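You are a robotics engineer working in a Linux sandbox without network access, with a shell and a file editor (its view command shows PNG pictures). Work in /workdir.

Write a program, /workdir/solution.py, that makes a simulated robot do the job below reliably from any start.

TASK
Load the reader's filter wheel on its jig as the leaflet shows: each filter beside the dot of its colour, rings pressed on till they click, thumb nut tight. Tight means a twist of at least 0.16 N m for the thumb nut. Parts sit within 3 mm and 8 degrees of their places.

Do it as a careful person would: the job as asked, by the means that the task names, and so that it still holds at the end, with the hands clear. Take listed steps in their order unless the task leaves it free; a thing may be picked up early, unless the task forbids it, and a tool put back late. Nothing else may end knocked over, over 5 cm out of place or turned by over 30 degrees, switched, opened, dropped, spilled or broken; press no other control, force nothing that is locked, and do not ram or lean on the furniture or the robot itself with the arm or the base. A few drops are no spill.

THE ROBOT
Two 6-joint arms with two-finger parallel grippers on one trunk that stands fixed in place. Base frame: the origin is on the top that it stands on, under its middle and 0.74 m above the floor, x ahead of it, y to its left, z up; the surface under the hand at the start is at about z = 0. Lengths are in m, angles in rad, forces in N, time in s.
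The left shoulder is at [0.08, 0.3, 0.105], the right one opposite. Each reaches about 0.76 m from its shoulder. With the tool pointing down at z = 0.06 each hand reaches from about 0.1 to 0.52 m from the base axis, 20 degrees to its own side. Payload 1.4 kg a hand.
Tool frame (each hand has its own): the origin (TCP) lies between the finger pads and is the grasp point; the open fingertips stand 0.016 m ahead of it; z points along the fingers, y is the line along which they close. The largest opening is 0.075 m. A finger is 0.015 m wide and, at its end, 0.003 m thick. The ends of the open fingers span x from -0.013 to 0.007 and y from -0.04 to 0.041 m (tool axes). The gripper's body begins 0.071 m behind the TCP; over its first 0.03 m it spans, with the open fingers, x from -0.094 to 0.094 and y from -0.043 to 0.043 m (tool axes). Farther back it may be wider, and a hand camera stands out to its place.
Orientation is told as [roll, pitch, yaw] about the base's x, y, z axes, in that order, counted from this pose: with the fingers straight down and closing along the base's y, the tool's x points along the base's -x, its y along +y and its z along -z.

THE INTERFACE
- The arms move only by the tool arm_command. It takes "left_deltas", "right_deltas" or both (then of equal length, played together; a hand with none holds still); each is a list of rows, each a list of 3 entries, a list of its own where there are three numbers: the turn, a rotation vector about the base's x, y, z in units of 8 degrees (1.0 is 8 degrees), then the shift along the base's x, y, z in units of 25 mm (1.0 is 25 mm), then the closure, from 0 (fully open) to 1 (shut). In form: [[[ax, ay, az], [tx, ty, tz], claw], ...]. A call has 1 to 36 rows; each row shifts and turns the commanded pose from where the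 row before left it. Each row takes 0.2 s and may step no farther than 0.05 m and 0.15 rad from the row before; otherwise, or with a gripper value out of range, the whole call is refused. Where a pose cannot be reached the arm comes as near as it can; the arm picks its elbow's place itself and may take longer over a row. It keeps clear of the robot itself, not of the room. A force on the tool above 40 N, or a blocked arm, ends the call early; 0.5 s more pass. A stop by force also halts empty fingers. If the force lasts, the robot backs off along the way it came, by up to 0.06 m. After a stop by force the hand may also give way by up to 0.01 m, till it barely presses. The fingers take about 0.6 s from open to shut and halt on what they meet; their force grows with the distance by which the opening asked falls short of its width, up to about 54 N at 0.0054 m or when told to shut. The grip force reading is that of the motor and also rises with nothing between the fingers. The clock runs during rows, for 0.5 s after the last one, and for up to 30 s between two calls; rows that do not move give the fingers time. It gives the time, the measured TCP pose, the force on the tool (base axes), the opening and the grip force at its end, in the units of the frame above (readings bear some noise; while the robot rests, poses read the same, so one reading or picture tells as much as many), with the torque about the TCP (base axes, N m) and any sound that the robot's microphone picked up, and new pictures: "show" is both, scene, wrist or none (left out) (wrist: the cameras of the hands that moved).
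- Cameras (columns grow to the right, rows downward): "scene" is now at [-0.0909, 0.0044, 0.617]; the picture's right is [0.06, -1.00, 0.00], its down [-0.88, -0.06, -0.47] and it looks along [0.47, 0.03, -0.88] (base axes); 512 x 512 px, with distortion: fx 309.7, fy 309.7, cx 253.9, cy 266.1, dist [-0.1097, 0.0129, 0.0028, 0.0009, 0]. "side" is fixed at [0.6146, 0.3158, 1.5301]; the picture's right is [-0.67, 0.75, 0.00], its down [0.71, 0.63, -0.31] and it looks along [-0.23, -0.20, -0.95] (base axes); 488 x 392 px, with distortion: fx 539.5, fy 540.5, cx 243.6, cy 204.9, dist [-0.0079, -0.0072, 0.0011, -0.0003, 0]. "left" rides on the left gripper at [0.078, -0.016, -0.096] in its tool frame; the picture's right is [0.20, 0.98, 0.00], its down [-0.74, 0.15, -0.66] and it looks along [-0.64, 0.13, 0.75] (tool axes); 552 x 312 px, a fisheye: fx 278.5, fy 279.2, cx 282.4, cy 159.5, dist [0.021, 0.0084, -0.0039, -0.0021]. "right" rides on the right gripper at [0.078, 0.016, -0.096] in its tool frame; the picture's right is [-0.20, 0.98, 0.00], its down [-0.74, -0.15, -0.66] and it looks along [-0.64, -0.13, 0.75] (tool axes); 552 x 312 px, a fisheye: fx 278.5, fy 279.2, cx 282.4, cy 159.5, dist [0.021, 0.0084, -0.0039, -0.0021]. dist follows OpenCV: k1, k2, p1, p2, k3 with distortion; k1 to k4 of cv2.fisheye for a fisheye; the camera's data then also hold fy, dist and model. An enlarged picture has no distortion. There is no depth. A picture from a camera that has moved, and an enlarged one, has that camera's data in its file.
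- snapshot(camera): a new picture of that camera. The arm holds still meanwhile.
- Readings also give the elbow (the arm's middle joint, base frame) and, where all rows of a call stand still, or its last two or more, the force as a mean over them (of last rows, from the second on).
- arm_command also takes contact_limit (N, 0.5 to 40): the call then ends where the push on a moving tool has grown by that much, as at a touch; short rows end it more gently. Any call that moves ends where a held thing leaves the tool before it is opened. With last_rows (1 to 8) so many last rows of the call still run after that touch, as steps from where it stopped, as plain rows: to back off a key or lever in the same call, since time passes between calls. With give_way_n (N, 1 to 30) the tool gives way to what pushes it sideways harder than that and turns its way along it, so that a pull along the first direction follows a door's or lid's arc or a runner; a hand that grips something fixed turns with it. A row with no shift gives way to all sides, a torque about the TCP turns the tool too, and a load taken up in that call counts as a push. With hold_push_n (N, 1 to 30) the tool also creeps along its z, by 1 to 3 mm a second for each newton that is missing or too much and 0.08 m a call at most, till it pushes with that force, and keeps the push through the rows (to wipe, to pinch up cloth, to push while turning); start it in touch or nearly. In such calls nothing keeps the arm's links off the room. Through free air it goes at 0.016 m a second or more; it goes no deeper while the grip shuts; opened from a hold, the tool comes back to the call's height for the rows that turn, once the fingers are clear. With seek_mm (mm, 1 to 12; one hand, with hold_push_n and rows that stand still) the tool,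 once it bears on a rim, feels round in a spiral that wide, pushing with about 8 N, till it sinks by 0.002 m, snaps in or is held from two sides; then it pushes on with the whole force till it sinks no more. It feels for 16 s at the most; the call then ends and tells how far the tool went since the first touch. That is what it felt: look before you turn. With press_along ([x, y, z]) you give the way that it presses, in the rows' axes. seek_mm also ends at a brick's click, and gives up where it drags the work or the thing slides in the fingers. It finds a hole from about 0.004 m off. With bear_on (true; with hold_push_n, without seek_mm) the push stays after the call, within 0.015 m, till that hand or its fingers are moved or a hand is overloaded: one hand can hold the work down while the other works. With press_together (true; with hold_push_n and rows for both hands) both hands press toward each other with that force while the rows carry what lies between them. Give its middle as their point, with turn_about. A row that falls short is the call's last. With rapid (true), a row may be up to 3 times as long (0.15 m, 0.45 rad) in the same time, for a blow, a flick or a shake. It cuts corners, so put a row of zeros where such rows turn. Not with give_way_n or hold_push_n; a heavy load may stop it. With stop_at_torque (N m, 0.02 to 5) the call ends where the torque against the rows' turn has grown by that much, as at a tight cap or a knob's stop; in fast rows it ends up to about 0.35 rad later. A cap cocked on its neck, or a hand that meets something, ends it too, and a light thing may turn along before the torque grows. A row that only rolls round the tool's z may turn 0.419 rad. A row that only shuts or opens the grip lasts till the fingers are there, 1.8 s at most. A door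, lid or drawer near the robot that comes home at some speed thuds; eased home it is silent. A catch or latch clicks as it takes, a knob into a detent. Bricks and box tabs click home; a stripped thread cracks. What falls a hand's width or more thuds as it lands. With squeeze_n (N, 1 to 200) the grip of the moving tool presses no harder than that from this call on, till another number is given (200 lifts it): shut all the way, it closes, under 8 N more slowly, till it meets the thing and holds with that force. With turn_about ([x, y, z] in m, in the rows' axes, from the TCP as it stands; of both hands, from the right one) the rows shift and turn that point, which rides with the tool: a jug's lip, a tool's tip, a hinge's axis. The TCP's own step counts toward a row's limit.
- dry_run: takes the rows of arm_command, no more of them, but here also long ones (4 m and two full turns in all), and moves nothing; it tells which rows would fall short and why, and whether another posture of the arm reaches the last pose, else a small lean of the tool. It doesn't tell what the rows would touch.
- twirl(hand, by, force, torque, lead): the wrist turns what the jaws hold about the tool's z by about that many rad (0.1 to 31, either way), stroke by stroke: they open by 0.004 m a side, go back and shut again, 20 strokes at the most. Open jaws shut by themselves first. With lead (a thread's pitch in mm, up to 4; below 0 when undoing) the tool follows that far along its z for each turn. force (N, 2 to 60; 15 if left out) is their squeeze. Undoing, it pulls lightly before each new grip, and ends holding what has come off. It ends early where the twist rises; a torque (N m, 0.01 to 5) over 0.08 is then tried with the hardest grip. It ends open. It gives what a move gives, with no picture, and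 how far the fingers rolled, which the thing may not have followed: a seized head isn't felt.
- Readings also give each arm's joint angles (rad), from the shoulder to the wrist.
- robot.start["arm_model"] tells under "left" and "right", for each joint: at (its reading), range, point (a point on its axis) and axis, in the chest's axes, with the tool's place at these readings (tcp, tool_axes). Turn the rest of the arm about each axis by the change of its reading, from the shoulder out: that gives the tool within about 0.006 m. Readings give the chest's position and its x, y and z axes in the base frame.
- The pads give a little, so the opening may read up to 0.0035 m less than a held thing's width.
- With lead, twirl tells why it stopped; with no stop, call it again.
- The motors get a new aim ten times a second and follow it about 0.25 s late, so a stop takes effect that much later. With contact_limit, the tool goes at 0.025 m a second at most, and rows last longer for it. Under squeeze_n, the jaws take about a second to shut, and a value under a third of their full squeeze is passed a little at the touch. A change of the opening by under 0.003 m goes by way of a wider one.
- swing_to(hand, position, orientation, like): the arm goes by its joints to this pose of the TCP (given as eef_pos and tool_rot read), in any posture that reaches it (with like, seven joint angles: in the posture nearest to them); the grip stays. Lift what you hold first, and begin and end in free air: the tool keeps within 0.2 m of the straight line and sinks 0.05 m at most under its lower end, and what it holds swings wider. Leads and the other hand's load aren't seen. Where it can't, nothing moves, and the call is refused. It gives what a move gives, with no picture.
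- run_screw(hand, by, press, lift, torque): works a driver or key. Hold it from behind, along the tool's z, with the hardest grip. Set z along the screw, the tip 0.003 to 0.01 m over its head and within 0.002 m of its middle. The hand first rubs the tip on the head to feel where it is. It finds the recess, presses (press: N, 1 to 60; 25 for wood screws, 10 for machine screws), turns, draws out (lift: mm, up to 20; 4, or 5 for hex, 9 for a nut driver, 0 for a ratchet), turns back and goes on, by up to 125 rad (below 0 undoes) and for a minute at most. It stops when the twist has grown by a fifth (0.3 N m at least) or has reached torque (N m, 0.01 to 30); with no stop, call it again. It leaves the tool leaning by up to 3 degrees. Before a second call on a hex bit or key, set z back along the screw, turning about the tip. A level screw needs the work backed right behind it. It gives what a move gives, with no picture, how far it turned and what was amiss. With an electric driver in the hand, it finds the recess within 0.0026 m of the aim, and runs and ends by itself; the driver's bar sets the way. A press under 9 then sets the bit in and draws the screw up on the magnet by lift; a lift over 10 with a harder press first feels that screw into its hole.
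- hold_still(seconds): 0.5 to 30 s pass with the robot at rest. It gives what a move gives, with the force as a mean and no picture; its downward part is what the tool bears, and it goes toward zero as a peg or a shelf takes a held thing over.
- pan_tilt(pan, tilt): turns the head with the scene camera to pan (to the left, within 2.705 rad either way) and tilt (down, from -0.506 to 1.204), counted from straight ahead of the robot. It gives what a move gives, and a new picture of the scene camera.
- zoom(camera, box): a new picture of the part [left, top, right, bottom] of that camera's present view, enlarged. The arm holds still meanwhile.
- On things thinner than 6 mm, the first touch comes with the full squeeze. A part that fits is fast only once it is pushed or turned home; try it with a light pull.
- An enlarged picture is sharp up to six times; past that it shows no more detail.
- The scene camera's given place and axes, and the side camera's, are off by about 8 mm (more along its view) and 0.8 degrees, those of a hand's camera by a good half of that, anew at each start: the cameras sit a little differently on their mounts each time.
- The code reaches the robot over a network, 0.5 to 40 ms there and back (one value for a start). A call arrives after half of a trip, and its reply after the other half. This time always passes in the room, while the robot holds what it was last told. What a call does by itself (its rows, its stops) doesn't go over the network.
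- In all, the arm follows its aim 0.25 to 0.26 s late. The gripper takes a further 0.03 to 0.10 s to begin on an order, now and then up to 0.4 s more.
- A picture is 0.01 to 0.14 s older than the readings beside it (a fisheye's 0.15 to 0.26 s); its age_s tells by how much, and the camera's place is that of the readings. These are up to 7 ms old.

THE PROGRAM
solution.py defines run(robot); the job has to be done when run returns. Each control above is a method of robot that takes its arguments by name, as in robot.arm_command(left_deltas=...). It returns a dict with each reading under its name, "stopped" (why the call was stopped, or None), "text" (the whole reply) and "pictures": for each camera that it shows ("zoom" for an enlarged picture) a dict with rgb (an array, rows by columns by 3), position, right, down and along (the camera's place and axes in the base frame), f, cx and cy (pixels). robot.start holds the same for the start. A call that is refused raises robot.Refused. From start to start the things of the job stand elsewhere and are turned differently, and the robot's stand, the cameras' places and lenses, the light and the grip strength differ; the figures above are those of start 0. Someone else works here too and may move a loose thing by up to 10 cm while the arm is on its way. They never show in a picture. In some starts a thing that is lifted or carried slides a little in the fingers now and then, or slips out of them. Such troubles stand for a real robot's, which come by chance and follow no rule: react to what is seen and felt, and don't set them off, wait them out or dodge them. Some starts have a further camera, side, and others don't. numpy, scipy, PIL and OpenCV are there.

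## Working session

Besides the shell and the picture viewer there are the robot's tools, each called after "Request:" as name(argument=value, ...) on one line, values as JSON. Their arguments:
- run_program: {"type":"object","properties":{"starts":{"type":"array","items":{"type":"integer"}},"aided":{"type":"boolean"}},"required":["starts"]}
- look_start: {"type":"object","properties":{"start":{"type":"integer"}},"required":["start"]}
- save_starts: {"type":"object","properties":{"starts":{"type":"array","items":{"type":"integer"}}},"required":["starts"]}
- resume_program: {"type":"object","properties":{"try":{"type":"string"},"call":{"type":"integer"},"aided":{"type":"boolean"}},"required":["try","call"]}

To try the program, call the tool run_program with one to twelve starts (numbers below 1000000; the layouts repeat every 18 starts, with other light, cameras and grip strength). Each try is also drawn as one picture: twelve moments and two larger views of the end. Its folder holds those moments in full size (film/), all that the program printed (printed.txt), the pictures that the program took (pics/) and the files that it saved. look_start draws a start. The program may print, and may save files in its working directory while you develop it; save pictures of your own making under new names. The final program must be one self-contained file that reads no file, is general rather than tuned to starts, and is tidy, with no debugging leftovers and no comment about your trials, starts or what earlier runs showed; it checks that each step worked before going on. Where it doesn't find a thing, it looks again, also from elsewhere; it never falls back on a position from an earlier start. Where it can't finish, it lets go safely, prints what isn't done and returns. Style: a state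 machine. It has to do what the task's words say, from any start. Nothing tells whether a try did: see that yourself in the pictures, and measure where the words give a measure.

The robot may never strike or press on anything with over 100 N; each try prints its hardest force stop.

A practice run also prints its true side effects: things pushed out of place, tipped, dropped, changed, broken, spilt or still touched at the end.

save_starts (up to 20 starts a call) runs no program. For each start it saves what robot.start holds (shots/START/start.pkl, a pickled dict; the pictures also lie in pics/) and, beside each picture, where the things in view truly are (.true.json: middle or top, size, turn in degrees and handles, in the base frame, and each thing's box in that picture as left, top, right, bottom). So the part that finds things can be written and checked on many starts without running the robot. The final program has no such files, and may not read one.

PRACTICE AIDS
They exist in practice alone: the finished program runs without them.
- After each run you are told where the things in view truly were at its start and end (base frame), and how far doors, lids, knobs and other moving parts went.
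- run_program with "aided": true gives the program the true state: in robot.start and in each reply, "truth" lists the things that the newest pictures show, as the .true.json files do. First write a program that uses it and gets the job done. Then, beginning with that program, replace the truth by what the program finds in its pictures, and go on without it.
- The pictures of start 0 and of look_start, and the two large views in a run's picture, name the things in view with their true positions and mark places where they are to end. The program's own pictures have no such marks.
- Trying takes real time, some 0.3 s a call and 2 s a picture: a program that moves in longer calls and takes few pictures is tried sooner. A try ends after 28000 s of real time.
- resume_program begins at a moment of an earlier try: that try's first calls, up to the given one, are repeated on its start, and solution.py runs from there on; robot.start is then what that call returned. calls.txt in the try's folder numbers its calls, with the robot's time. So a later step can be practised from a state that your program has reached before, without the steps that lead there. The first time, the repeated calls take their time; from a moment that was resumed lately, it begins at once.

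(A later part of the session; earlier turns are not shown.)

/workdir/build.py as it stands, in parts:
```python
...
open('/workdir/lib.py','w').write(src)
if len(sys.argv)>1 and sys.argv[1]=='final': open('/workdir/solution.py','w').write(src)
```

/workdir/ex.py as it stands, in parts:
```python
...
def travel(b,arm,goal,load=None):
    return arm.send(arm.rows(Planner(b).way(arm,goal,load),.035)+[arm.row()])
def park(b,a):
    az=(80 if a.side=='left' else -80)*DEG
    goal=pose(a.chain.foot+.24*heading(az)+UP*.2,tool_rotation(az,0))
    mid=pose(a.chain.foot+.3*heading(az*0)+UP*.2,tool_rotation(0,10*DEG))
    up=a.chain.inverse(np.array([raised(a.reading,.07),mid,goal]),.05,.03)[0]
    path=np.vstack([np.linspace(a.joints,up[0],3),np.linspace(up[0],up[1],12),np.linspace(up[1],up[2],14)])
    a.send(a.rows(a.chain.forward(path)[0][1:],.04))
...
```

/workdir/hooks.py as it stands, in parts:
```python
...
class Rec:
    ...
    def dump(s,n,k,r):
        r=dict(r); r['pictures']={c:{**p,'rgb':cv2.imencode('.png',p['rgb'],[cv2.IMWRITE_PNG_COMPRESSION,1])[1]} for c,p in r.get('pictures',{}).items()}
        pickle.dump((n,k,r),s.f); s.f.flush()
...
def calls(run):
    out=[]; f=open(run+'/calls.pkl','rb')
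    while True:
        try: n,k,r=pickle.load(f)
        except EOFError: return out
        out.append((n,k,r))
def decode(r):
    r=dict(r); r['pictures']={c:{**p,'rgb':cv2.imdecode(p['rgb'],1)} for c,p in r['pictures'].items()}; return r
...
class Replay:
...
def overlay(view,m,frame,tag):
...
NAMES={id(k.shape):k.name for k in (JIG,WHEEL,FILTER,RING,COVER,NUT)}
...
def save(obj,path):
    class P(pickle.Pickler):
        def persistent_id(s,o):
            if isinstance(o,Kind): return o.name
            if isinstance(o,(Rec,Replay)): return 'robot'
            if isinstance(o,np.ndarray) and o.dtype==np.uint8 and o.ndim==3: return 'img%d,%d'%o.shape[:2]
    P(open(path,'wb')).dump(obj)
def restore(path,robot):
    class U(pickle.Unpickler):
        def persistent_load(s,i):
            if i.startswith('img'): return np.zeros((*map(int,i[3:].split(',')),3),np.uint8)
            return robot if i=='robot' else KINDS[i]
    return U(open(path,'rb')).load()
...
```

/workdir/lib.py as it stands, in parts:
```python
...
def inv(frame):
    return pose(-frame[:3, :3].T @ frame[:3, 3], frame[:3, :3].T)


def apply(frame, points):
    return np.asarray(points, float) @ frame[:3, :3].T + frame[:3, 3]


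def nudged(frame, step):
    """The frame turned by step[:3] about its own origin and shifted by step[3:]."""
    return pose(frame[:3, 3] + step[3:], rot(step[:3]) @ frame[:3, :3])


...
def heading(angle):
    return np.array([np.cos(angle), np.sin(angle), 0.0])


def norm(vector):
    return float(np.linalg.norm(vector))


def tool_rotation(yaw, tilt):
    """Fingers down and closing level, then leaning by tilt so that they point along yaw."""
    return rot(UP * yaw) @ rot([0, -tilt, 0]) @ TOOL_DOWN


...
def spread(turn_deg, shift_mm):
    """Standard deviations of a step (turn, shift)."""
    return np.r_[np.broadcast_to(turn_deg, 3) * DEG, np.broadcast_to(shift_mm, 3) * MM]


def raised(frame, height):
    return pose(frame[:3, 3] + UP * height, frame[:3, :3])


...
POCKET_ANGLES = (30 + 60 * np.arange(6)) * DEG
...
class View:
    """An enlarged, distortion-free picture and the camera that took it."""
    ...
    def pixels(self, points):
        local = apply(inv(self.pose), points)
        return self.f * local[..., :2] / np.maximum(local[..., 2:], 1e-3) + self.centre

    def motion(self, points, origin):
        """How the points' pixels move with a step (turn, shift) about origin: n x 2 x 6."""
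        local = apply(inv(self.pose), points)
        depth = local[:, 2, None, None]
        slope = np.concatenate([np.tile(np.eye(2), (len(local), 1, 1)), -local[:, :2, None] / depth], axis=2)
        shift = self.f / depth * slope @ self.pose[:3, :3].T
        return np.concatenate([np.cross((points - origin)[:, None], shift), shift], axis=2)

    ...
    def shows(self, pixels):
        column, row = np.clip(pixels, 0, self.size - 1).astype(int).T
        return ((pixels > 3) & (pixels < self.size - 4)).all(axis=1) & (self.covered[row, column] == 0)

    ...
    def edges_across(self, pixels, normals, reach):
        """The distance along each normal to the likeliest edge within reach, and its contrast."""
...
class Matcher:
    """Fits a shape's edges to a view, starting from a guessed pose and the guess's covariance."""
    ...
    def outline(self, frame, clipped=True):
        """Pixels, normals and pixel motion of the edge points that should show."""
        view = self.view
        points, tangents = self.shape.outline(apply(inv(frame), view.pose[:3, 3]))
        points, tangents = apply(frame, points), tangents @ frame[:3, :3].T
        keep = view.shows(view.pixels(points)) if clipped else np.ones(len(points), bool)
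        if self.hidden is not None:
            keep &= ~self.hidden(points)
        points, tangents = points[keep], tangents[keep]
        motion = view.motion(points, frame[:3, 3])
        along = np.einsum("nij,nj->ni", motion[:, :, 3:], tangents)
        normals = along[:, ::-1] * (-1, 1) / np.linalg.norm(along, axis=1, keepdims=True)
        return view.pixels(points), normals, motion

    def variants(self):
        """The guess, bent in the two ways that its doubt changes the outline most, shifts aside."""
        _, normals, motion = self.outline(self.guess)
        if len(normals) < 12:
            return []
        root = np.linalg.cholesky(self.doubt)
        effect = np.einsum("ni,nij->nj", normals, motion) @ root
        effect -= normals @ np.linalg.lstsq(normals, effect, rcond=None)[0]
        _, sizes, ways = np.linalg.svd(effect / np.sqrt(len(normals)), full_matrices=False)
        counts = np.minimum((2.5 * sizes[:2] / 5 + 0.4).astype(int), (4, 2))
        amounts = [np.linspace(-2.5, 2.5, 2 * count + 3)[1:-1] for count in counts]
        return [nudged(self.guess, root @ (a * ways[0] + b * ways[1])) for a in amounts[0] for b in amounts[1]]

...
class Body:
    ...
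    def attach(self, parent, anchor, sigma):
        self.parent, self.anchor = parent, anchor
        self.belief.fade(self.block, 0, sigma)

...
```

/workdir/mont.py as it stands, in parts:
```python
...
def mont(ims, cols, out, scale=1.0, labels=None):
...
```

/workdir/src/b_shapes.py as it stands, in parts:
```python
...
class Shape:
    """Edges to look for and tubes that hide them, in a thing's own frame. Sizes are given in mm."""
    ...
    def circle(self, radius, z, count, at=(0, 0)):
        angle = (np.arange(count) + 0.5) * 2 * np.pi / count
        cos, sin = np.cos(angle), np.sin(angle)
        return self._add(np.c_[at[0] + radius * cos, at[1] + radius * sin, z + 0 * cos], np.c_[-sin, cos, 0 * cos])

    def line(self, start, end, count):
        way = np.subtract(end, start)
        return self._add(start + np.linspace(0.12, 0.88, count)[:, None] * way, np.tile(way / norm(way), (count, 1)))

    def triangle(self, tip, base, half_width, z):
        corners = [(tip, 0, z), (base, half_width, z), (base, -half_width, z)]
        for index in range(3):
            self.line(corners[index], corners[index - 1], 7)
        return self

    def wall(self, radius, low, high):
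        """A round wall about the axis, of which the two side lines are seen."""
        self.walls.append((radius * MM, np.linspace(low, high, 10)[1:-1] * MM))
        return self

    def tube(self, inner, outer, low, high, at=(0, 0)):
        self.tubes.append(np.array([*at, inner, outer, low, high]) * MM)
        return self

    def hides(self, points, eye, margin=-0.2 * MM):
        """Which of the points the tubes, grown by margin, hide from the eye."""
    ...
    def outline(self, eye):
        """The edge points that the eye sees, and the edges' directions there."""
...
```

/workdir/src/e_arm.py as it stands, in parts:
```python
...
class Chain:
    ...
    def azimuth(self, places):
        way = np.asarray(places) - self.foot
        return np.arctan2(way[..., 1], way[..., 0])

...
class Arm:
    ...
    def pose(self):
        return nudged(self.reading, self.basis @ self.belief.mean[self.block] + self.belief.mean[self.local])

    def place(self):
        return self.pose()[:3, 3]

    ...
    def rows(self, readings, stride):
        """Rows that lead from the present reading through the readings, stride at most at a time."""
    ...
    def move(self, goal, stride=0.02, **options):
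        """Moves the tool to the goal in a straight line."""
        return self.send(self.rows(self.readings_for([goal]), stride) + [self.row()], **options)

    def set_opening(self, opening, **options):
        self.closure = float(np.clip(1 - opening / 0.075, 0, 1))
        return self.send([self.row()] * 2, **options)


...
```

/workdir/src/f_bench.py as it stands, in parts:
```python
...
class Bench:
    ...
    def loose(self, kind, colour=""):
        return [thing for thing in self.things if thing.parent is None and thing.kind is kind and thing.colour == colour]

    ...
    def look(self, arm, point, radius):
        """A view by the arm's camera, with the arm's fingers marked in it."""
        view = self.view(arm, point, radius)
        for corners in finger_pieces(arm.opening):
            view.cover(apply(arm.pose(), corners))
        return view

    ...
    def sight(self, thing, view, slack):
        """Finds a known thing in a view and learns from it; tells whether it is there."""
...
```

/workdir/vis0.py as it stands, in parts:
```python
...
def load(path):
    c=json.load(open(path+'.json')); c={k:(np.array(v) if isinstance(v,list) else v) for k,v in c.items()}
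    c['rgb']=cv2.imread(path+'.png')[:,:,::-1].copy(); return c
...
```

```bash
cd /workdir && cat > solution.py <<'E'
import sys
sys.path.insert(0,'/workdir')
from ex import *
def run(robot):
    robot=Rec(robot); robot.n=Rec.count=43; b=restore('/workdir/runs/009_start0/ck43.pkl',robot)
    w=[t for t in b.things if t.kind is WHEEL][0]; a=b.arms[0]; seat=pose([0,0,.0143])
    a.set_opening(.04); w.attach(b.jig,seat,spread((.1,.1,1.5),(.3,.3,.2)))
    a.move(raised(a.pose(),.04))
    def geo(a,things,c,hs,yaws,tilts):
        for h,y,ti in zip(hs,yaws,tilts):
            travel(b,a,pose(c+UP*h,tool_rotation(a.chain.azimuth(c)+y*DEG,ti*DEG)))
            for t,off,r,sl in things:
                v=b.look(a,t.place()+off,r); b.sight(t,v,sl)
    a.set_opening(.075)
    p0=apply(w.pose(),POCKET_RADIUS*heading(POCKET_ANGLES[5]))-w.place()
    geo(a,[(w,UP*.01,.09,FIXED),(b.jig,UP*.01,.12,FIXED),(w,p0+UP*.008,.022,FIXED),(b.jig,UP*.052,.02,FIXED)],w.place(),(.08,.08,.085,.11),(0,60,-60,0),(10,10,25,25))
    n=b.loose(NUT)[0]; geo(a,[(n,UP*.015,.022,PUSHED)],n.place(),(.07,.04,.05,.04),(0,0,-60,0),(10,5,-5,25))
    n=b.loose(COVER)[0]; geo(a,[(n,UP*.005,.09,PUSHED),(n,UP*.012,.022,PUSHED)],n.place(),(.07,.04,.04),(0,60,0),(10,-5,25))
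    park(b,a)
    a=b.arms[1]; travel(b,a,pose(a.chain.foot+[.3,0,.2],tool_rotation(0,10*DEG)))
    for n in (b.loose(FILTER,'yellow')[0],b.loose(FILTER,'purple')[0],min(b.loose(RING),key=lambda t:t.place()[1])):
        geo(a,[(n,UP*.01,.025,PUSHED)],n.place(),(.08,.04,.04,.045),(0,0,60,0),(10,0,-15,25))
    save(b,f'ck{Rec.count}.pkl')
E
```

```text
(no output)
```

Request:
resume_program(try="runs/009_start0", call=43)

```text
start 0: the program ran to its end; ended at 172 s after 66 calls; force stops 0; side effects: none; picture: runs/010_start0/film.png
truly, at the start (base frame, m): filter wheel middle [0.215, 0.226, 0.013], turned -70.0 degrees; purple filter middle [0.323, -0.171, 0.009], turned -94.0 degrees; blue filter middle [0.172, 0.016, 0.009], turned -176.0 degrees; green filter middle [0.301, -0.293, 0.009], turned -134.0 degrees; yellow filter middle [0.296, -0.218, 0.009], turned -156.0 degrees; orange filter middle [0.179, -0.111, 0.009], turned -31.0 degrees; red filter middle [0.209, -0.055, 0.009], turned -135.0 degrees; dust cover middle [0.475, 0.35, 0.009], turned 66.0 degrees; retaining ring middle [0.406, -0.138, 0.008], turned -6.0 degrees; retaining ring middle [0.397, -0.203, 0.008], turned -101.0 degrees; retaining ring middle [0.416, -0.308, 0.008], turned -70.0 degrees; retaining ring middle [0.488, -0.029, 0.008], turned 19.0 degrees; retaining ring middle [0.466, -0.174, 0.008], turned -5.0 degrees; retaining ring middle [0.564, -0.239, 0.008], turned -28.0 degrees; thumb nut middle [0.479, 0.153, 0.012], turned -127.0 degrees; red sample tube middle [0.268, -0.431, 0.065], turned -90.0 degrees
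truly, at the end (base frame, m): filter wheel middle [0.387, 0.02, 0.027], turned -91.0 degrees; purple filter middle [0.323, -0.171, 0.009], turned -94.0 degrees; blue filter middle [0.172, 0.016, 0.009], turned -176.0 degrees; green filter middle [0.301, -0.293, 0.009], turned -134.0 degrees; yellow filter middle [0.296, -0.218, 0.009], turned -156.0 degrees; orange filter middle [0.179, -0.111, 0.009], turned -31.0 degrees; red filter middle [0.209, -0.055, 0.009], turned -135.0 degrees; dust cover middle [0.475, 0.35, 0.009], turned 66.0 degrees; retaining ring middle [0.406, -0.138, 0.008], turned -6.0 degrees; retaining ring middle [0.397, -0.203, 0.008], turned -101.0 degrees; retaining ring middle [0.416, -0.308, 0.008], turned -70.0 degrees; retaining ring middle [0.488, -0.029, 0.008], turned 19.0 degrees; retaining ring middle [0.466, -0.174, 0.008], turned -5.0 degrees; retaining ring middle [0.564, -0.239, 0.008], turned -28.0 degrees; thumb nut middle [0.479, 0.153, 0.012], turned -127.0 degrees; rotor middle [0.437, -0.495, 0.019], turned -90.0 degrees
```

```bash
cd /workdir/runs/010_start0 && ls . ov | tr '\n' ' ' && grep match log.txt | cut -c1-150; cat ../009_start0/calls.txt | sed -n '26,32p'
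```

```text
.: calls.pkl calls.txt ck109.pkl film film.png log.txt ov pics printed.txt solution.py  ov: 0048.jpg 0049.jpg 0050.jpg 0051.jpg 0053.jpg 0054.jpg 0055.jpg 0056.jpg 0058.jpg 0059.jpg 0060.jpg 0061.jpg 0063.jpg 0064.jpg 0065.jpg 0066.jpg 0068.jpg 0070.jpg 0072.jpg 0074.jpg 0076.jpg 0077.jpg 0079.jpg 0080.jpg 0082.jpg 0083.jpg 0087.jpg 0089.jpg 0091.jpg 0093.jpg 0095.jpg 0097.jpg 0099.jpg 0101.jpg 0103.jpg 0105.jpg 0107.jpg 0109.jpg   [48] match wheel share 0.59 n 373 at [373.41  17.31  15.46] d [-0.12  0.44 -0.54] [-2.07 -2.24  1.43] rest [-0.03  0.01  0.05]
  [49] match jig share 0.62 n 70 at [375.87  19.44  -0.44] d [ 0.19 -0.1   0.02] [ 0.12 -0.03 -0.16] rest [ 0.02 -0.01 -0.03]
  [50] match wheel share 0.78 n 96 at [375.56  19.21  14.61] d [-0.03 -0.27 -0.04] [ 0.1  -0.06  0.44] rest [-0.01  0.02  0.07]
  [51] match jig share 0.89 n 25 at [375.65  19.27  -0.09] d [ 0.2   0.02 -0.  ] [ 0.1  -0.03  0.18] rest [-0.08  0.11  0.19]
  [53] match wheel share 0.61 n 372 at [376.44  21.43  14.54] d [0.21 0.34 0.1 ] [1.04 2.31 0.21] rest [-0.01 -0.    0.01]
  [54] match jig share 0.73 n 88 at [375.81  19.24  -0.24] d [-0.3   0.01  0.03] [0.06 0.14 0.03] rest [0.   0.01 0.05]
  [55] match wheel share 0.63 n 92 at [375.45  19.    14.69] d [ 0.16 -0.06  0.1 ] [-0.01  0.08  0.37] rest [ 0.02 -0.04  0.3 ]
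  [56] match jig share 0.87 n 26 at [375.76  19.33  -0.04] d [-0.33  0.12 -0.  ] [0.11 0.25 0.24] rest [ 0.11  0.02 -0.15]
  [58] match wheel share 0.54 n 308 at [374.15  17.1   15.1 ] d [-0.04  0.07 -0.06] [-1.34 -1.79  0.69] rest [-0.   -0.01  0.  ]
  [59] match jig share 0.54 n 43 at [375.76  18.83  -0.22] d [-0.07 -0.15 -0.13] [ 0.05 -0.15  0.05] rest [ 0.04 -0.56 -0.21]
  [60] match wheel share 0.59 n 110 at [375.41  18.65  14.48] d [ 0.02 -0.14  0.07] [-0.04 -0.12  0.08] rest [0.03 0.02 0.1 ]
  [61] match jig share 0.20 n 7 at [375.54  19.02  -0.37] d [ 0.19 -0.17 -0.11] [-0.03  0.09 -0.1 ] rest [-1.21 -5.55 -4.05]
  [63] match wheel share 0.63 n 272 at [375.97  18.5   14.52] d [0.1  0.15 0.  ] [ 0.57 -0.24  0.11] rest [-0.01  0.01  0.01]
  [64] match jig share 0.83 n 75 at [375.11  19.15  -0.25] d [0.11 0.08 0.1 ] [-0.43  0.33  0.01] rest [-0.09  0.04  0.05]
  [65] match wheel share 0.54 n 119 at [375.19  18.7   14.33] d [-0.02  0.14 -0.1 ] [-0.18  0.17 -0.1 ] rest [-0.04  0.02  0.04]
  [66] match jig share 0.98 n 40 at [375.52  18.75  -0.13] d [ 0.   -0.14 -0.08] [ 0.04 -0.03  0.14] rest [-0.13  0.14  0.18]
  [68] match nut share 0.43 n 48 at [468.9  152.19   0.85] d [ 0.24 -0.75  1.23] [-1.01 -1.22  0.87] rest [ 0.06  0.01 -0.01]
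  [70] match nut share 0.53 n 59 at [467.65 152.66   1.52] d [ 0.3  -0.28  0.26] [-2.25 -0.75  1.53] rest [0.01 0.01 0.  ]
  [72] match nut share 0.41 n 46 at [469.54 150.54  -1.27] d [ 0.24  0.02 -1.37] [ 0.2  -2.09 -1.41] rest [-0.    0.01 -0.02]
  [74] match nut share 0.41 n 46 at [467.5  152.67   1.04] d [ 0.03 -0.25  0.52] [-1.83  0.04  0.9 ] rest [ 0.01  0.   -0.  ]
  [76] match cover share 0.86 n 174 at [467.31 349.15   0.74] d [ 0.3  -0.48  0.27] [ 1.21 -1.61  0.59] rest [ 0.    0.   -0.01]
  [77] match cover share 0.72 n 79 at [466.61 350.61  -0.  ] d [ 0.02  0.44 -4.14] [-0.15 -0.02 -0.16] rest [-0.08 -0.02  0.05]
  [79] match cover share 0.86 n 180 at [466.29 351.93   0.56] d [-0.05  0.09 -0.03] [-0.49  1.1   0.41] rest [ 0.   -0.    0.01]
  [80] match cover share 0.75 n 81 at [466.37 350.66   0.02] d [-0.28  0.28 -0.38] [-0.13 -0.28 -0.14] rest [-0.02 -0.03 -0.01]
  [82] match cover share 0.80 n 162 at [465.89 349.11   0.59] d [ 0.23 -0.55 -0.06] [-0.76 -1.63  0.42] rest [ 0.01  0.   -0.01]
  [83] match cover share 0.51 n 59 at [466.79 350.52   0.2 ] d [ 0.18 -0.11 -1.05] [0.04 0.02 0.02] rest [ 0.01  0.01 -0.  ]
  [87] match filter share 0.77 n 124 at [ 294.96 -220.02   -2.89] d [-0.38  1.16 -0.91] [12.13  1.73 -2.87] rest [-0. -0.  0.]
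  [89] match filter share 0.70 n 112 at [ 287.97 -220.81    4.19] d [-0.06 -0.05 -1.7 ] [ 1.72 -0.39  4.21] rest [-0.01 -0.    0.01]
  [91] match filter share 0.79 n 126 at [ 289.89 -218.09    1.46] d [ 0.14  0.71 -2.13] [-1.21 -0.2   1.48] rest [-0.01 -0.    0.01]
  [93] match filter share 0.64 n 103 at [ 293.01 -217.43   -0.24] d [-0.3  -0.21 -2.12] [ 1.49  0.13 -0.22] rest [ 0. -0. -0.]
  [95] match filter share 0.79 n 127 at [ 317.95 -168.72   -0.54] d [-0.19  0.15  0.16] [-1.42  0.03 -0.53] rest [-0. -0.  0.]
  [97] match filter share 0.78 n 125 at [ 319.74 -169.19    0.03] d [0.04 0.23 1.25] [-0.1   0.12  0.03] rest [-0.01  0.    0.  ]
  [99] match filter share 0.82 n 131 at [ 319.14 -170.01    1.13] d [ 0.14 -0.02  0.53] [-0.78 -0.78  1.12] rest [-0.   -0.    0.01]
  [101] match filter share 0.63 n 102 at [ 320.63 -169.71   -0.44] d [-0.01  0.03 -0.09] [ 0.74 -0.44 -0.46] rest [ 0.  0. -0.]
  [103] match ring share 0.71 n 134 at [ 413.33 -305.93   -0.76] d [-0.36  0.47  0.67] [-0.44  1.74 -0.79] rest [-0.01 -0.    0.  ]
  [105] match ring share 0.75 n 142 at [ 414.08 -306.34   -0.05] d [-0.05  0.07 -0.04] [-0.49  1.07 -0.11] rest [-0. -0.  0.]
  [107] match ring share 0.80 n 148 at [ 413.32 -307.38    0.72] d [-0.14  0.27 -0.22] [-1.28 -0.09  0.63] rest [-0.   -0.    0.01]
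  [109] match ring share 0.75 n 143 at [ 414.38 -307.84    0.04] d [-0.07  0.08 -0.07] [-0.01 -0.61 -0.08] rest [-0. -0.  0.]
26 54.6 s arm_command
27 54.7 s zoom
28 55.1 s zoom
29 56.5 s arm_command
30 56.5 s zoom
31 56.9 s zoom
32 58.3 s arm_command
```

```bash
cd /workdir && cat > raw.py <<'E'
import sys; from hooks import *; from mont import mont
def raw(run,ns,first=0,gam=0.7):
    C=calls(run); out=[]
    for n in ns:
        p=decode(C[n-first][2])['pictures']; im=list(p.values())[0]['rgb']
        out.append((255*(im[:,:,::-1]/255.)**gam).astype(np.uint8))
    return out
if __name__=='__main__':
    ns=list(map(int,sys.argv[5:])); mont(raw(sys.argv[1],ns,int(sys.argv[2])),int(sys.argv[3]),'tmp/a.png',float(sys.argv[4]),ns)
E
python3 raw.py runs/010_start0 43 3 0.9 50 60 66 74 72 83 93 109 80
```

```text
(no output)
```

View /workdir/tmp/a.png

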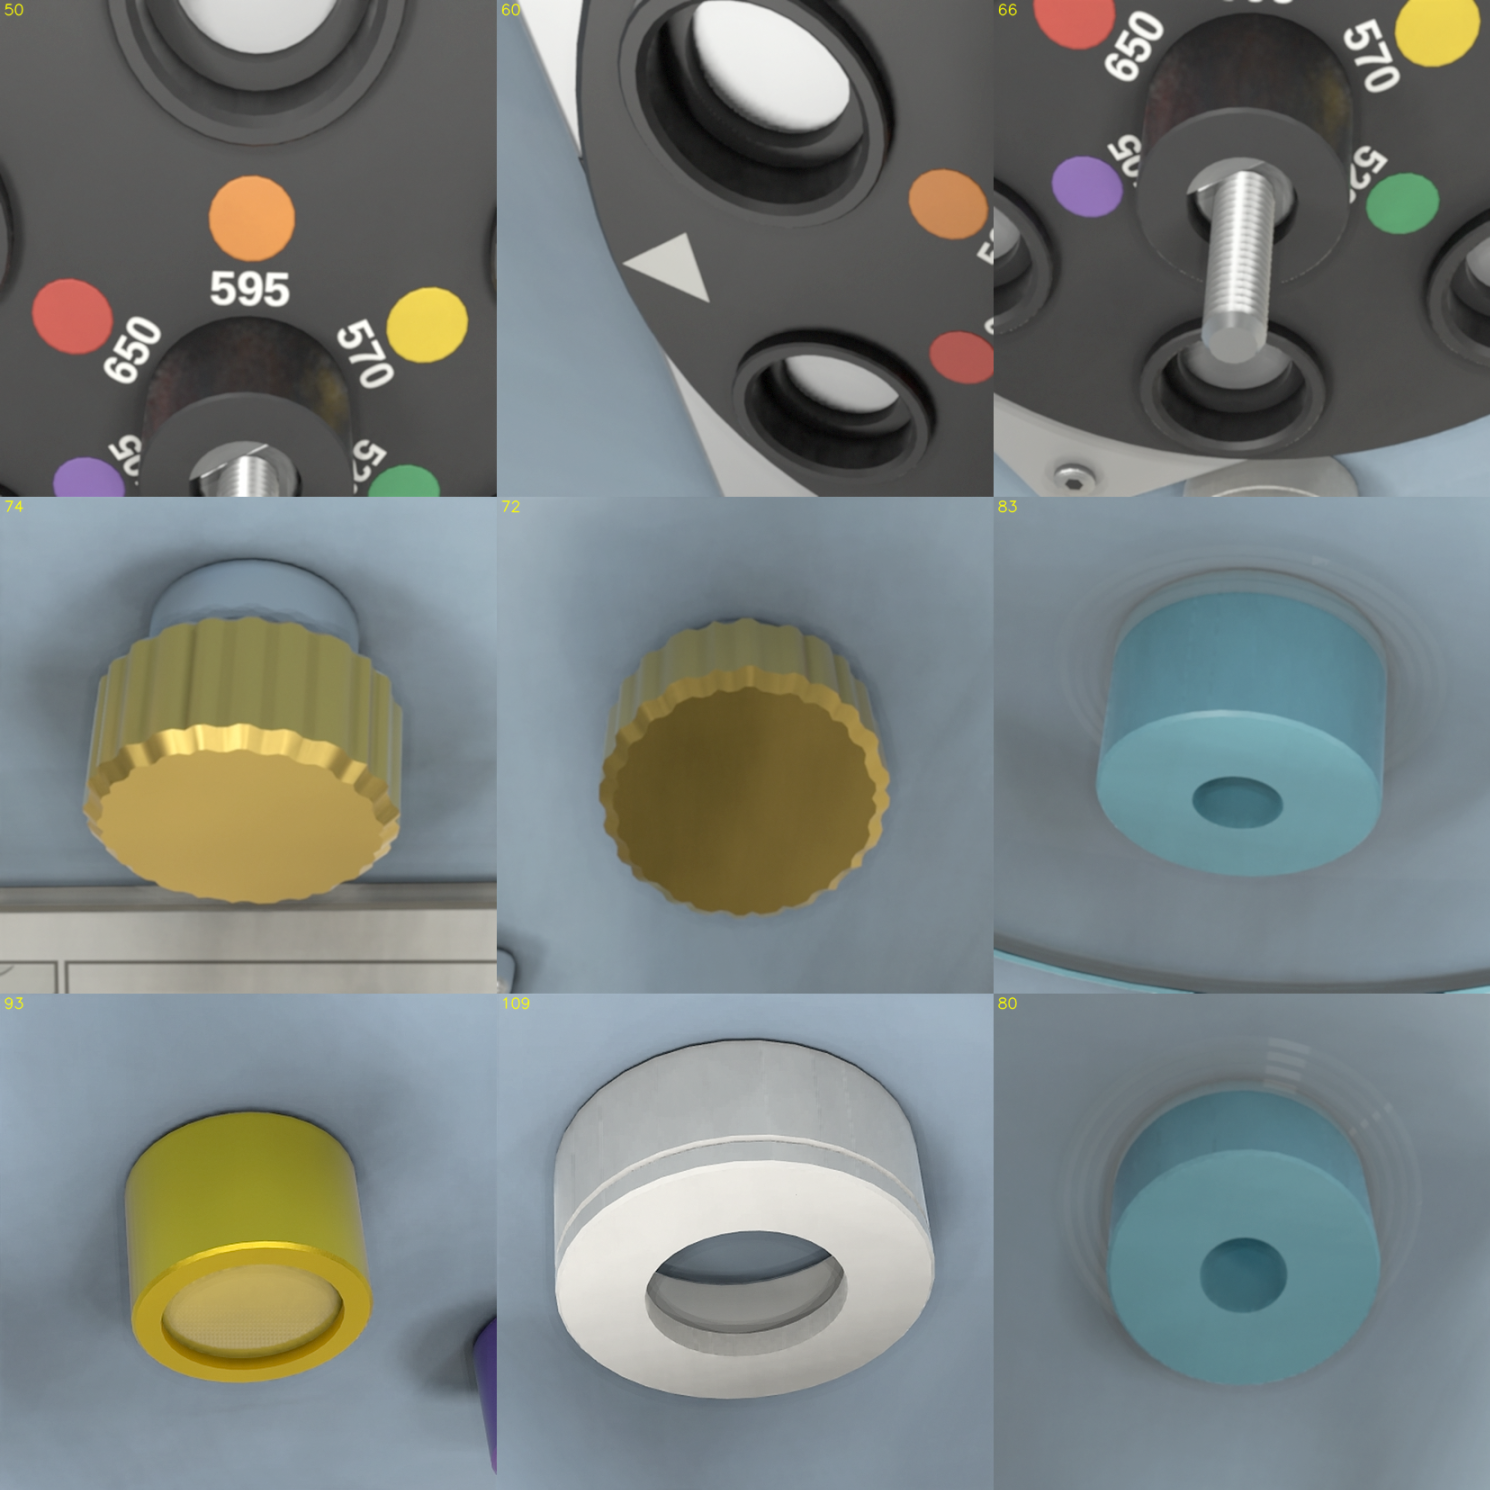

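```bash
cd /workdir && cat > replay.py <<'E'
import sys,os,importlib.util
import hooks
from hooks import *
def replay(run,sol=None,quiet=True,draw=False):
    hooks.DRAW=draw; hooks.OUT='/workdir/tmp/ov'; hooks.LOG=open('/workdir/tmp/replay.txt','a' if quiet=='a' else 'w') if quiet else None
    R=Replay(run)
    src=open(sol or run+'/solution.py').read().replace('robot=Rec(robot)','pass').replace("save(b,","(b,").replace('robot.n=Rec.count=','_=')
    g={}; exec(src,g)
    try: g['run'](R)
    except Done as e: print('replay ended',e)
def collect(runs):
    out=[]; old=Matcher.best
    def best(s):
        m=old(s)
        if m is not None and id(s.shape) in NAMES and m.share>.35:
            v=s.view; out.append(dict(kind=NAMES[id(s.shape)],img=v.image.astype(np.float16),cov=v.covered,f=v.f,c=v.centre,rel=inv(v.pose)@m.pose,n=Rec.count,run=run,share=m.share,hand=isinstance(v.camera.parent,Arm)))
        return m
    Matcher.best=best
    for run in runs: replay(run)
    Matcher.best=old
    return out
E
cat > g8.py <<'E'
from replay import *
O=[o for o in collect(['runs/008_start0','runs/009_start0','runs/010_start0']) if o['hand']]
pickle.dump(O,open('tmp/O.pkl','wb')); print([(o['kind'],o['n']) for o in O])
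E
python3 g8.py
cat > g9.py <<'E'
import sys
from hooks import *; import hooks; from mont import mont
from scipy.optimize import least_squares
O=pickle.load(open('tmp/O.pkl','rb'))
class Cam:
    def pose(s): return np.eye(4)
def mkview(o):
    v=View.__new__(View); v.image=o['img'].astype(np.float32); v.size=np.array(v.image.shape[1::-1]); v.f=o['f']; v.centre=o['c']; v.covered=o['cov']; v.pose=np.eye(4); return v
def allpts(sh,eye):
    t=sh.tubes; sh.tubes=[]; P,T=sh.outline(eye); sh.tubes=t; return P,T
def bundle(make,par,free,obs,reaches=(6,4,3,2,2,2)):
    V=[mkview(o) for o in obs]; F=[o['rel'].copy() for o in obs]; par=dict(par)
    for reach in reaches:
      for rep in range(2):
        sh=make(par); sp=[make({**par,k:par[k]+.01}) for k in free]; n=len(free); N=n+6*len(V); rows=[];d=[];w=[]
        for i,(v,f) in enumerate(zip(V,F)):
            eye=inv(f)[:3,3]; P,T=allpts(sh,eye); W=apply(f,P); px=v.pixels(W); k=~sh.hides(P,eye)&v.shows(px)
            mo=v.motion(W[k],f[:3,3]); al=np.einsum('nij,nj->ni',mo[:,:,3:],T[k]@f[:3,:3].T); nr=al[:,::-1]*(-1,1)/np.linalg.norm(al,axis=1,keepdims=True)
            off,c=v.edges_across(px[k],nr,reach); J=np.zeros((k.sum(),N)); E=np.einsum('ni,nij->nj',nr,mo); J[:,n+6*i:n+6*i+6]=E*1e-3
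            for j,s2 in enumerate(sp): J[:,j]=(((allpts(s2,eye)[0]-P)[k]/.01@f[:3,:3].T)*E[:,3:]).sum(1)
            rows.append(J); d.append(off); w.append(np.clip((c-1)/8,0,1))
        J=np.vstack(rows); d=np.concatenate(d); w=np.concatenate(w); x=np.zeros(N)
        for s in np.array([.6,.35,.25,.25])*reach:
            ww=w/(1+((d-J@x)/s)**2)**2; A=J.T@(J*ww[:,None])+np.diag(np.r_[[3]*n,[1e-3]*(N-n)]); x=np.linalg.solve(A,J.T@(ww*d))
        for j,k in enumerate(free): par[k]+=x[j]
        F=[nudged(f,x[n+6*i:n+6*i+6]*1e-3) for i,f in enumerate(F)]
    sd=np.sqrt(np.diag(np.linalg.inv(A))[:n])*.4
    print({k:(round(par[k],2),round(s,2)) for k,s in zip(free,sd)}.__repr__().replace('np.float64',''),'share',((abs(d-J@x)<1)&(w>.2)).mean().round(2))
    ims=[]; sh=make(par)
    for v,f in zip(V,F):
        hooks._last[0]=None; hooks.OUT='tmp/ov'; overlay(v,Matcher(v,sh,f,None),f,''); ims.append(hooks._last[1])
    return par,ims
def filt(p): return Shape().circle(12.5-p['c'],17,64).circle(12.5,17-p['c2'],64).circle(12.5,p['b'],64).circle(p['r'],17,48).wall(12.5,0,17).tube(0,12.5,0,16.6)
def ring(p): return Shape().circle(p['R'],15,80).circle(19.5,p['b'],80).circle(p['r'],15,56).circle(p['r'],p['l'],56).wall(19.5,0,12).tube(10.25,19.5,12,15).tube(16,19.5,0,12)
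def cover(p): return Shape().circle(p['R'],p['z'],120).circle(14-p['c'],17,48).circle(14,17-p['c2'],48).circle(p['r'],17,24).circle(14,p['b'],48).wall(14,3,17).tube(4.3,14,3,16.6)
def nut(p): return Shape().circle(p['r'],24,64).circle(p['R'],p['e'],64).circle(p['R'],p['b'],64).wall(p['W'],10,22).circle(p['s'],p['sb'],40).tube(0,14.7,p['b'],22.5).tube(0,p['s'],0,9)
def wheel(p):
    s=Shape().circle(p['R'],8,110).circle(p['R2'],p['z2'],110).circle(p['hR'],p['H'],32).circle(p['hb'],8,32).triangle(p['ta'],p['tb'],p['tw'],8).tube(7.35,13.85,0,25.7).tube(69,73,0,7.7).tube(7.35,38,0,8)
    for a in POCKET_ANGLES:
        at=heading(a)[:2]*52.0
        s.circle(p['dr'],8,16,at=heading(a)[:2]*p['D']).circle(p['cR'],p['ch'],24,at).circle(p['cr'],p['ch'],24,at).circle(p['br'],p['bz'],24,at).circle(p['lr'],p['lz'],20,at).circle(p['lr'],p['l0'],20,at).circle(p['cR'],8,24,at)
        s.tube(13,27,0,8,at).tube(13,15.6,0,10,at).tube(14,15.6,0,10.9,at).tube(p['lr'],15.6,p['l0'],p['lz'],at)
    return s
if __name__=='__main__':
  I=[]
  for name,mk,par,free in (('filter',filt,dict(c=.45,c2=.45,b=.4,r=9.1),None),('ring',ring,dict(R=19.4,b=.3,r=10.25,l=12),None),('cover',cover,dict(R=71,z=2,c=.4,c2=.4,r=4.3,b=3),None),
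     ('nut',nut,dict(r=13.3,R=14.7,e=22.5,b=9.5,W=15,s=10.4,sb=0),['r','R','e','b','s','sb']),
     ('wheel',wheel,dict(R=73,R2=73,z2=.3,hR=13.8,H=26,hb=14,ta=71.4,tb=60,tw=6.2,dr=5.2,D=26.5,cR=15.6,cr=14,ch=11,br=13,bz=10,lr=10,lz=3,l0=0),None)):
    par,ims=bundle(mk,par,free or list(par),[o for o in O if o['kind']==name and (o['n']>44 or o['n']<26)]); I+=ims[-1:] if name!='wheel' else [ims[3],ims[8]]
  mont(I,3,'tmp/a.png',.9)
E
python3 g9.py
```

```text
[('jig', 15), ('jig', 17), ('wheel', 19), ('wheel', 21), ('wheel', 25), ('wheel', 27), ('jig', 27), ('wheel', 2), ('jig', 2), ('wheel', 6), ('jig', 6), ('wheel', 10), ('jig', 10), ('wheel', 14), ('jig', 14), ('wheel', 5), ('jig', 6), ('wheel', 7), ('jig', 8), ('wheel', 10), ('jig', 11), ('wheel', 12), ('jig', 13), ('wheel', 15), ('jig', 16), ('wheel', 17), ('wheel', 20), ('jig', 21), ('wheel', 22), ('jig', 23), ('nut', 25), ('nut', 27), ('nut', 29), ('nut', 31), ('cover', 33), ('cover', 34), ('cover', 36), ('cover', 37), ('cover', 39), ('cover', 40), ('filter', 44), ('filter', 46), ('filter', 48), ('filter', 50), ('filter', 52), ('filter', 54), ('filter', 56), ('filter', 58), ('ring', 60), ('ring', 62), ('ring', 64), ('ring', 66)]
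{'c': ((0.39), (0.0)), 'c2': ((0.43), (0.01)), 'b': ((0.76), (0.01)), 'r': ((9.5), (0.0))} share 0.88
{'R': ((19.48), (0.01)), 'b': ((0.49), (0.02)), 'r': ((10.46), (0.01)), 'l': ((12.44), (0.02))} share 0.8Traceback (most recent call last):
  File "/workdir/g9.py", line 49, in <module>
    par,ims=bundle(mk,par,free or list(par),[o for o in O if o['kind']==name and (o['n']>44 or o['n']<26)]); I+=ims[-1:] if name!='wheel' else [ims[3],ims[8]]
            ~~~~~~^^^^^^^^^^^^^^^^^^^^^^^^^^^^^^^^^^^^^^^^^^^^^^^^^^^^^^^^^^^^^^^^^^^^^^^^^^^^^^^^^^^^^^^^^
  File "/workdir/g9.py", line 22, in bundle
    J=np.vstack(rows); d=np.concatenate(d); w=np.concatenate(w); x=np.zeros(N)
    return _nx.concatenate(arrs, 0, dtype=dtype, casting=casting)
           ~~~~~~~~~~~~~~~^^^^^^^^^^^^^^^^^^^^^^^^^^^^^^^^^^^^^^^
ValueError: need at least one array to concatenate
```

View /workdir/tmp/a.png

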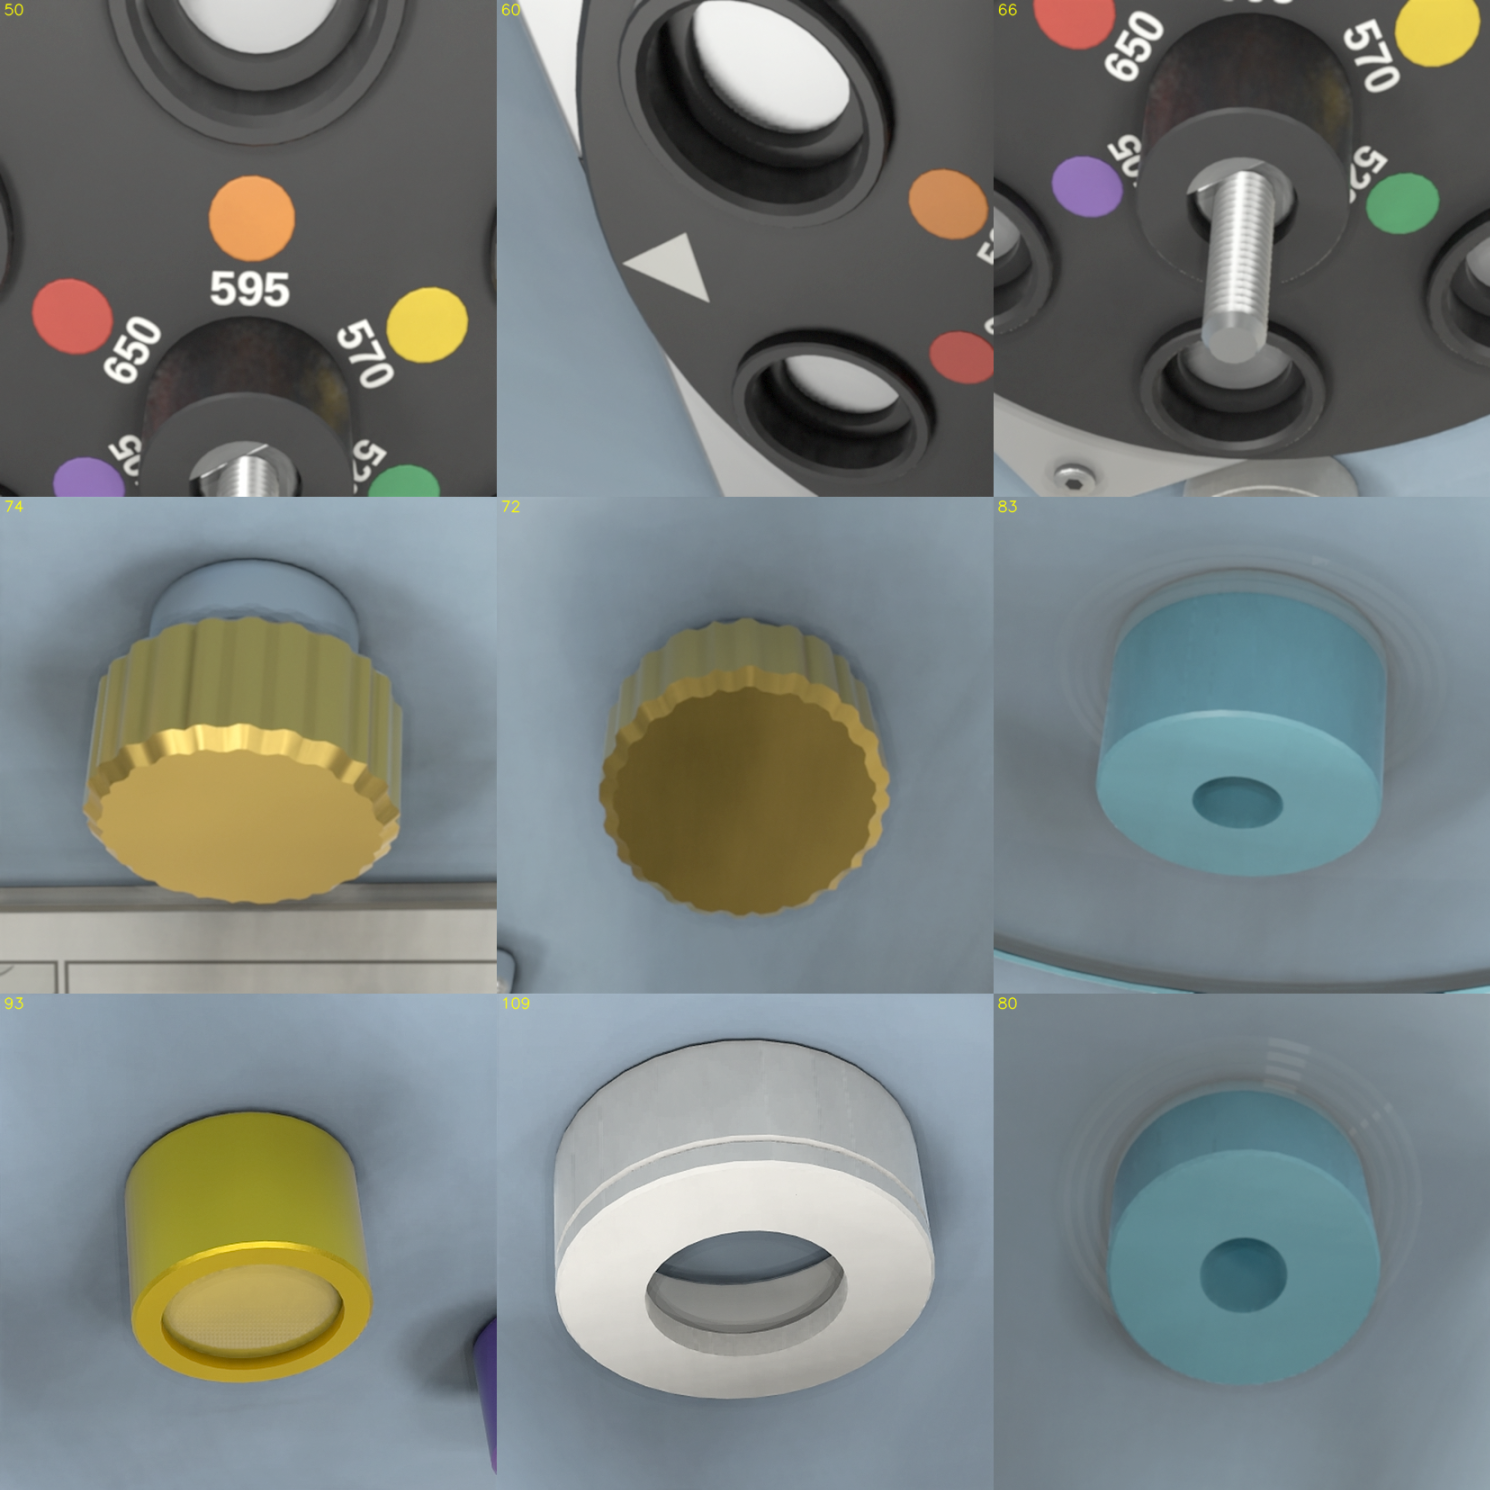

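```bash
cd /workdir && sed -i "s/ and (o\['n'\]>44 or o\['n'\]<26)/ and ('010' in o['run'] or ('008' in o['run'] and o['n']<26))/" g9.py && python3 g9.py && cat > g10.py <<'E'
from g9 import *
def jig(p):
    s=Shape().circle(p['R'],14,110).triangle(p['ta'],p['tb'],p['tw'],p['pz']).wall(p['w'],42,60).circle(p['sr'],p['sz'],16).circle(4,p['sz2'],16).circle(64,p['z2'],110)
    K=[(80,p['py'],p['pz']),(80,-p['py'],p['pz']),(-80,-p['py'],p['pz']),(-80,p['py'],p['pz'])]
    for i,(x,y,_) in enumerate(K): s.line(K[i],K[i-1],30); s.circle(p['hr'],p['hz'],8,at=(p['sx']*np.sign(x),p['sy']*np.sign(y))); s.circle(p['br'],p['pz'],12,at=(p['sx']*np.sign(x),p['sy']*np.sign(y))); s.tube(0,3,0,10,at=(p['sx']*np.sign(x),p['sy']*np.sign(y)))
    return s.tube(0,64,0,13.5).tube(0,7,0,37).tube(0,4,0,62)
# earlier bare-jig views
import vis0
L=pickle.load(open('runs/005_start0/log.pkl','rb')); Z=[r['pictures']['zoom'] for n,k,r in L if n=='zoom']
obs=pickle.load(open('tmp/obs.pkl','rb'))['runs/005_start0'][1]
idx=list(range(25))+list(range(31,40)); J=[]
for i,r in zip(idx,obs):
    if r['name']=='jig' and r['qual']>.6:
        c=Z[i]; J.append(dict(img=cv2.GaussianBlur(c['rgb'].astype(np.float32),(0,0),.8),cov=np.zeros((552,552),np.uint8),f=c['f'],c=np.array([c['cx'],c['cy']]),rel=r['obs']))
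J+=[o for o in O if o['kind']=='jig' and o['n']<20 and '008' in o['run']]; print(len(J))
par=dict(R=63.8,z2=13.5,ta=69.1,tb=79.8,tw=6.4,pz=7.7,w=4,sr=2.8,sz=63.7,sz2=62.3,py=90,hr=1.7,hz=10.1,sx=68.7,sy=78.4,br=4.3)
par,ims=bundle(jig,par,list(par),J,(4,3,2,2,2)); mont([cv2.imread('tmp/a.png')[:497],np.hstack([cv2.imread('tmp/a.png')[497:,:]]),cv2.resize(np.hstack([ims[0],ims[10],ims[-1]]),None,fx=.9,fy=.9)],1,'tmp/a.png')
E
python3 g10.py
```

```text
{'c': ((0.39), (0.0)), 'c2': ((0.43), (0.01)), 'b': ((0.77), (0.01)), 'r': ((9.5), (0.0))} share 0.89
{'R': ((19.48), (0.01)), 'b': ((0.49), (0.02)), 'r': ((10.46), (0.01)), 'l': ((12.44), (0.02))} share 0.8
{'R': ((70.95), (0.05)), 'z': ((3.35), (0.04)), 'c': ((0.01), (0.01)), 'c2': ((0.0), (0.01)), 'r': ((4.25), (0.01)), 'b': ((3.36), (0.02))} share 0.93
{'r': ((13.53), (0.01)), 'R': ((15.03), (0.01)), 'e': ((22.46), (0.01)), 'b': ((10.0), (0.03)), 's': ((10.47), (0.02)), 'sb': ((0.37), (0.04))} share 0.44
{'R': ((71.92), (0.01)), 'R2': ((72.75), (0.23)), 'z2': ((0.39), (0.23)), 'hR': ((13.92), (0.01)), 'H': ((25.25), (0.03)), 'hb': ((14.0), (0.01)), 'ta': ((71.09), (0.05)), 'tb': ((59.97), (0.01)), 'tw': ((6.08), (0.02)), 'dr': ((5.19), (0.0)), 'D': ((26.52), (0.01)), 'cR': ((15.56), (0.01)), 'cr': ((13.82), (0.0)), 'ch': ((10.83), (0.01)), 'br': ((12.85), (0.01)), 'bz': ((9.78), (0.01)), 'lr': ((9.92), (0.01)), 'lz': ((0.22), (0.02)), 'l0': ((0.22), (0.02))} share 0.74
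15
{'R': ((64.0), (0.01)), 'z2': ((14.0), (0.02)), 'ta': ((67.55), (0.09)), 'tb': ((79.1), (0.03)), 'tw': ((6.66), (0.05)), 'pz': ((6.95), (0.02)), 'w': ((3.94), (0.01)), 'sr': ((3.91), (0.02)), 'sz': ((63.71), (0.03)), 'sz2': ((63.73), (0.03)), 'py': ((90.21), (0.01)), 'hr': ((1.67), (0.23)), 'hz': ((9.78), (0.23)), 'sx': ((68.88), (0.03)), 'sy': ((78.35), (0.03)), 'br': ((3.26), (0.02))} share 0.89
```

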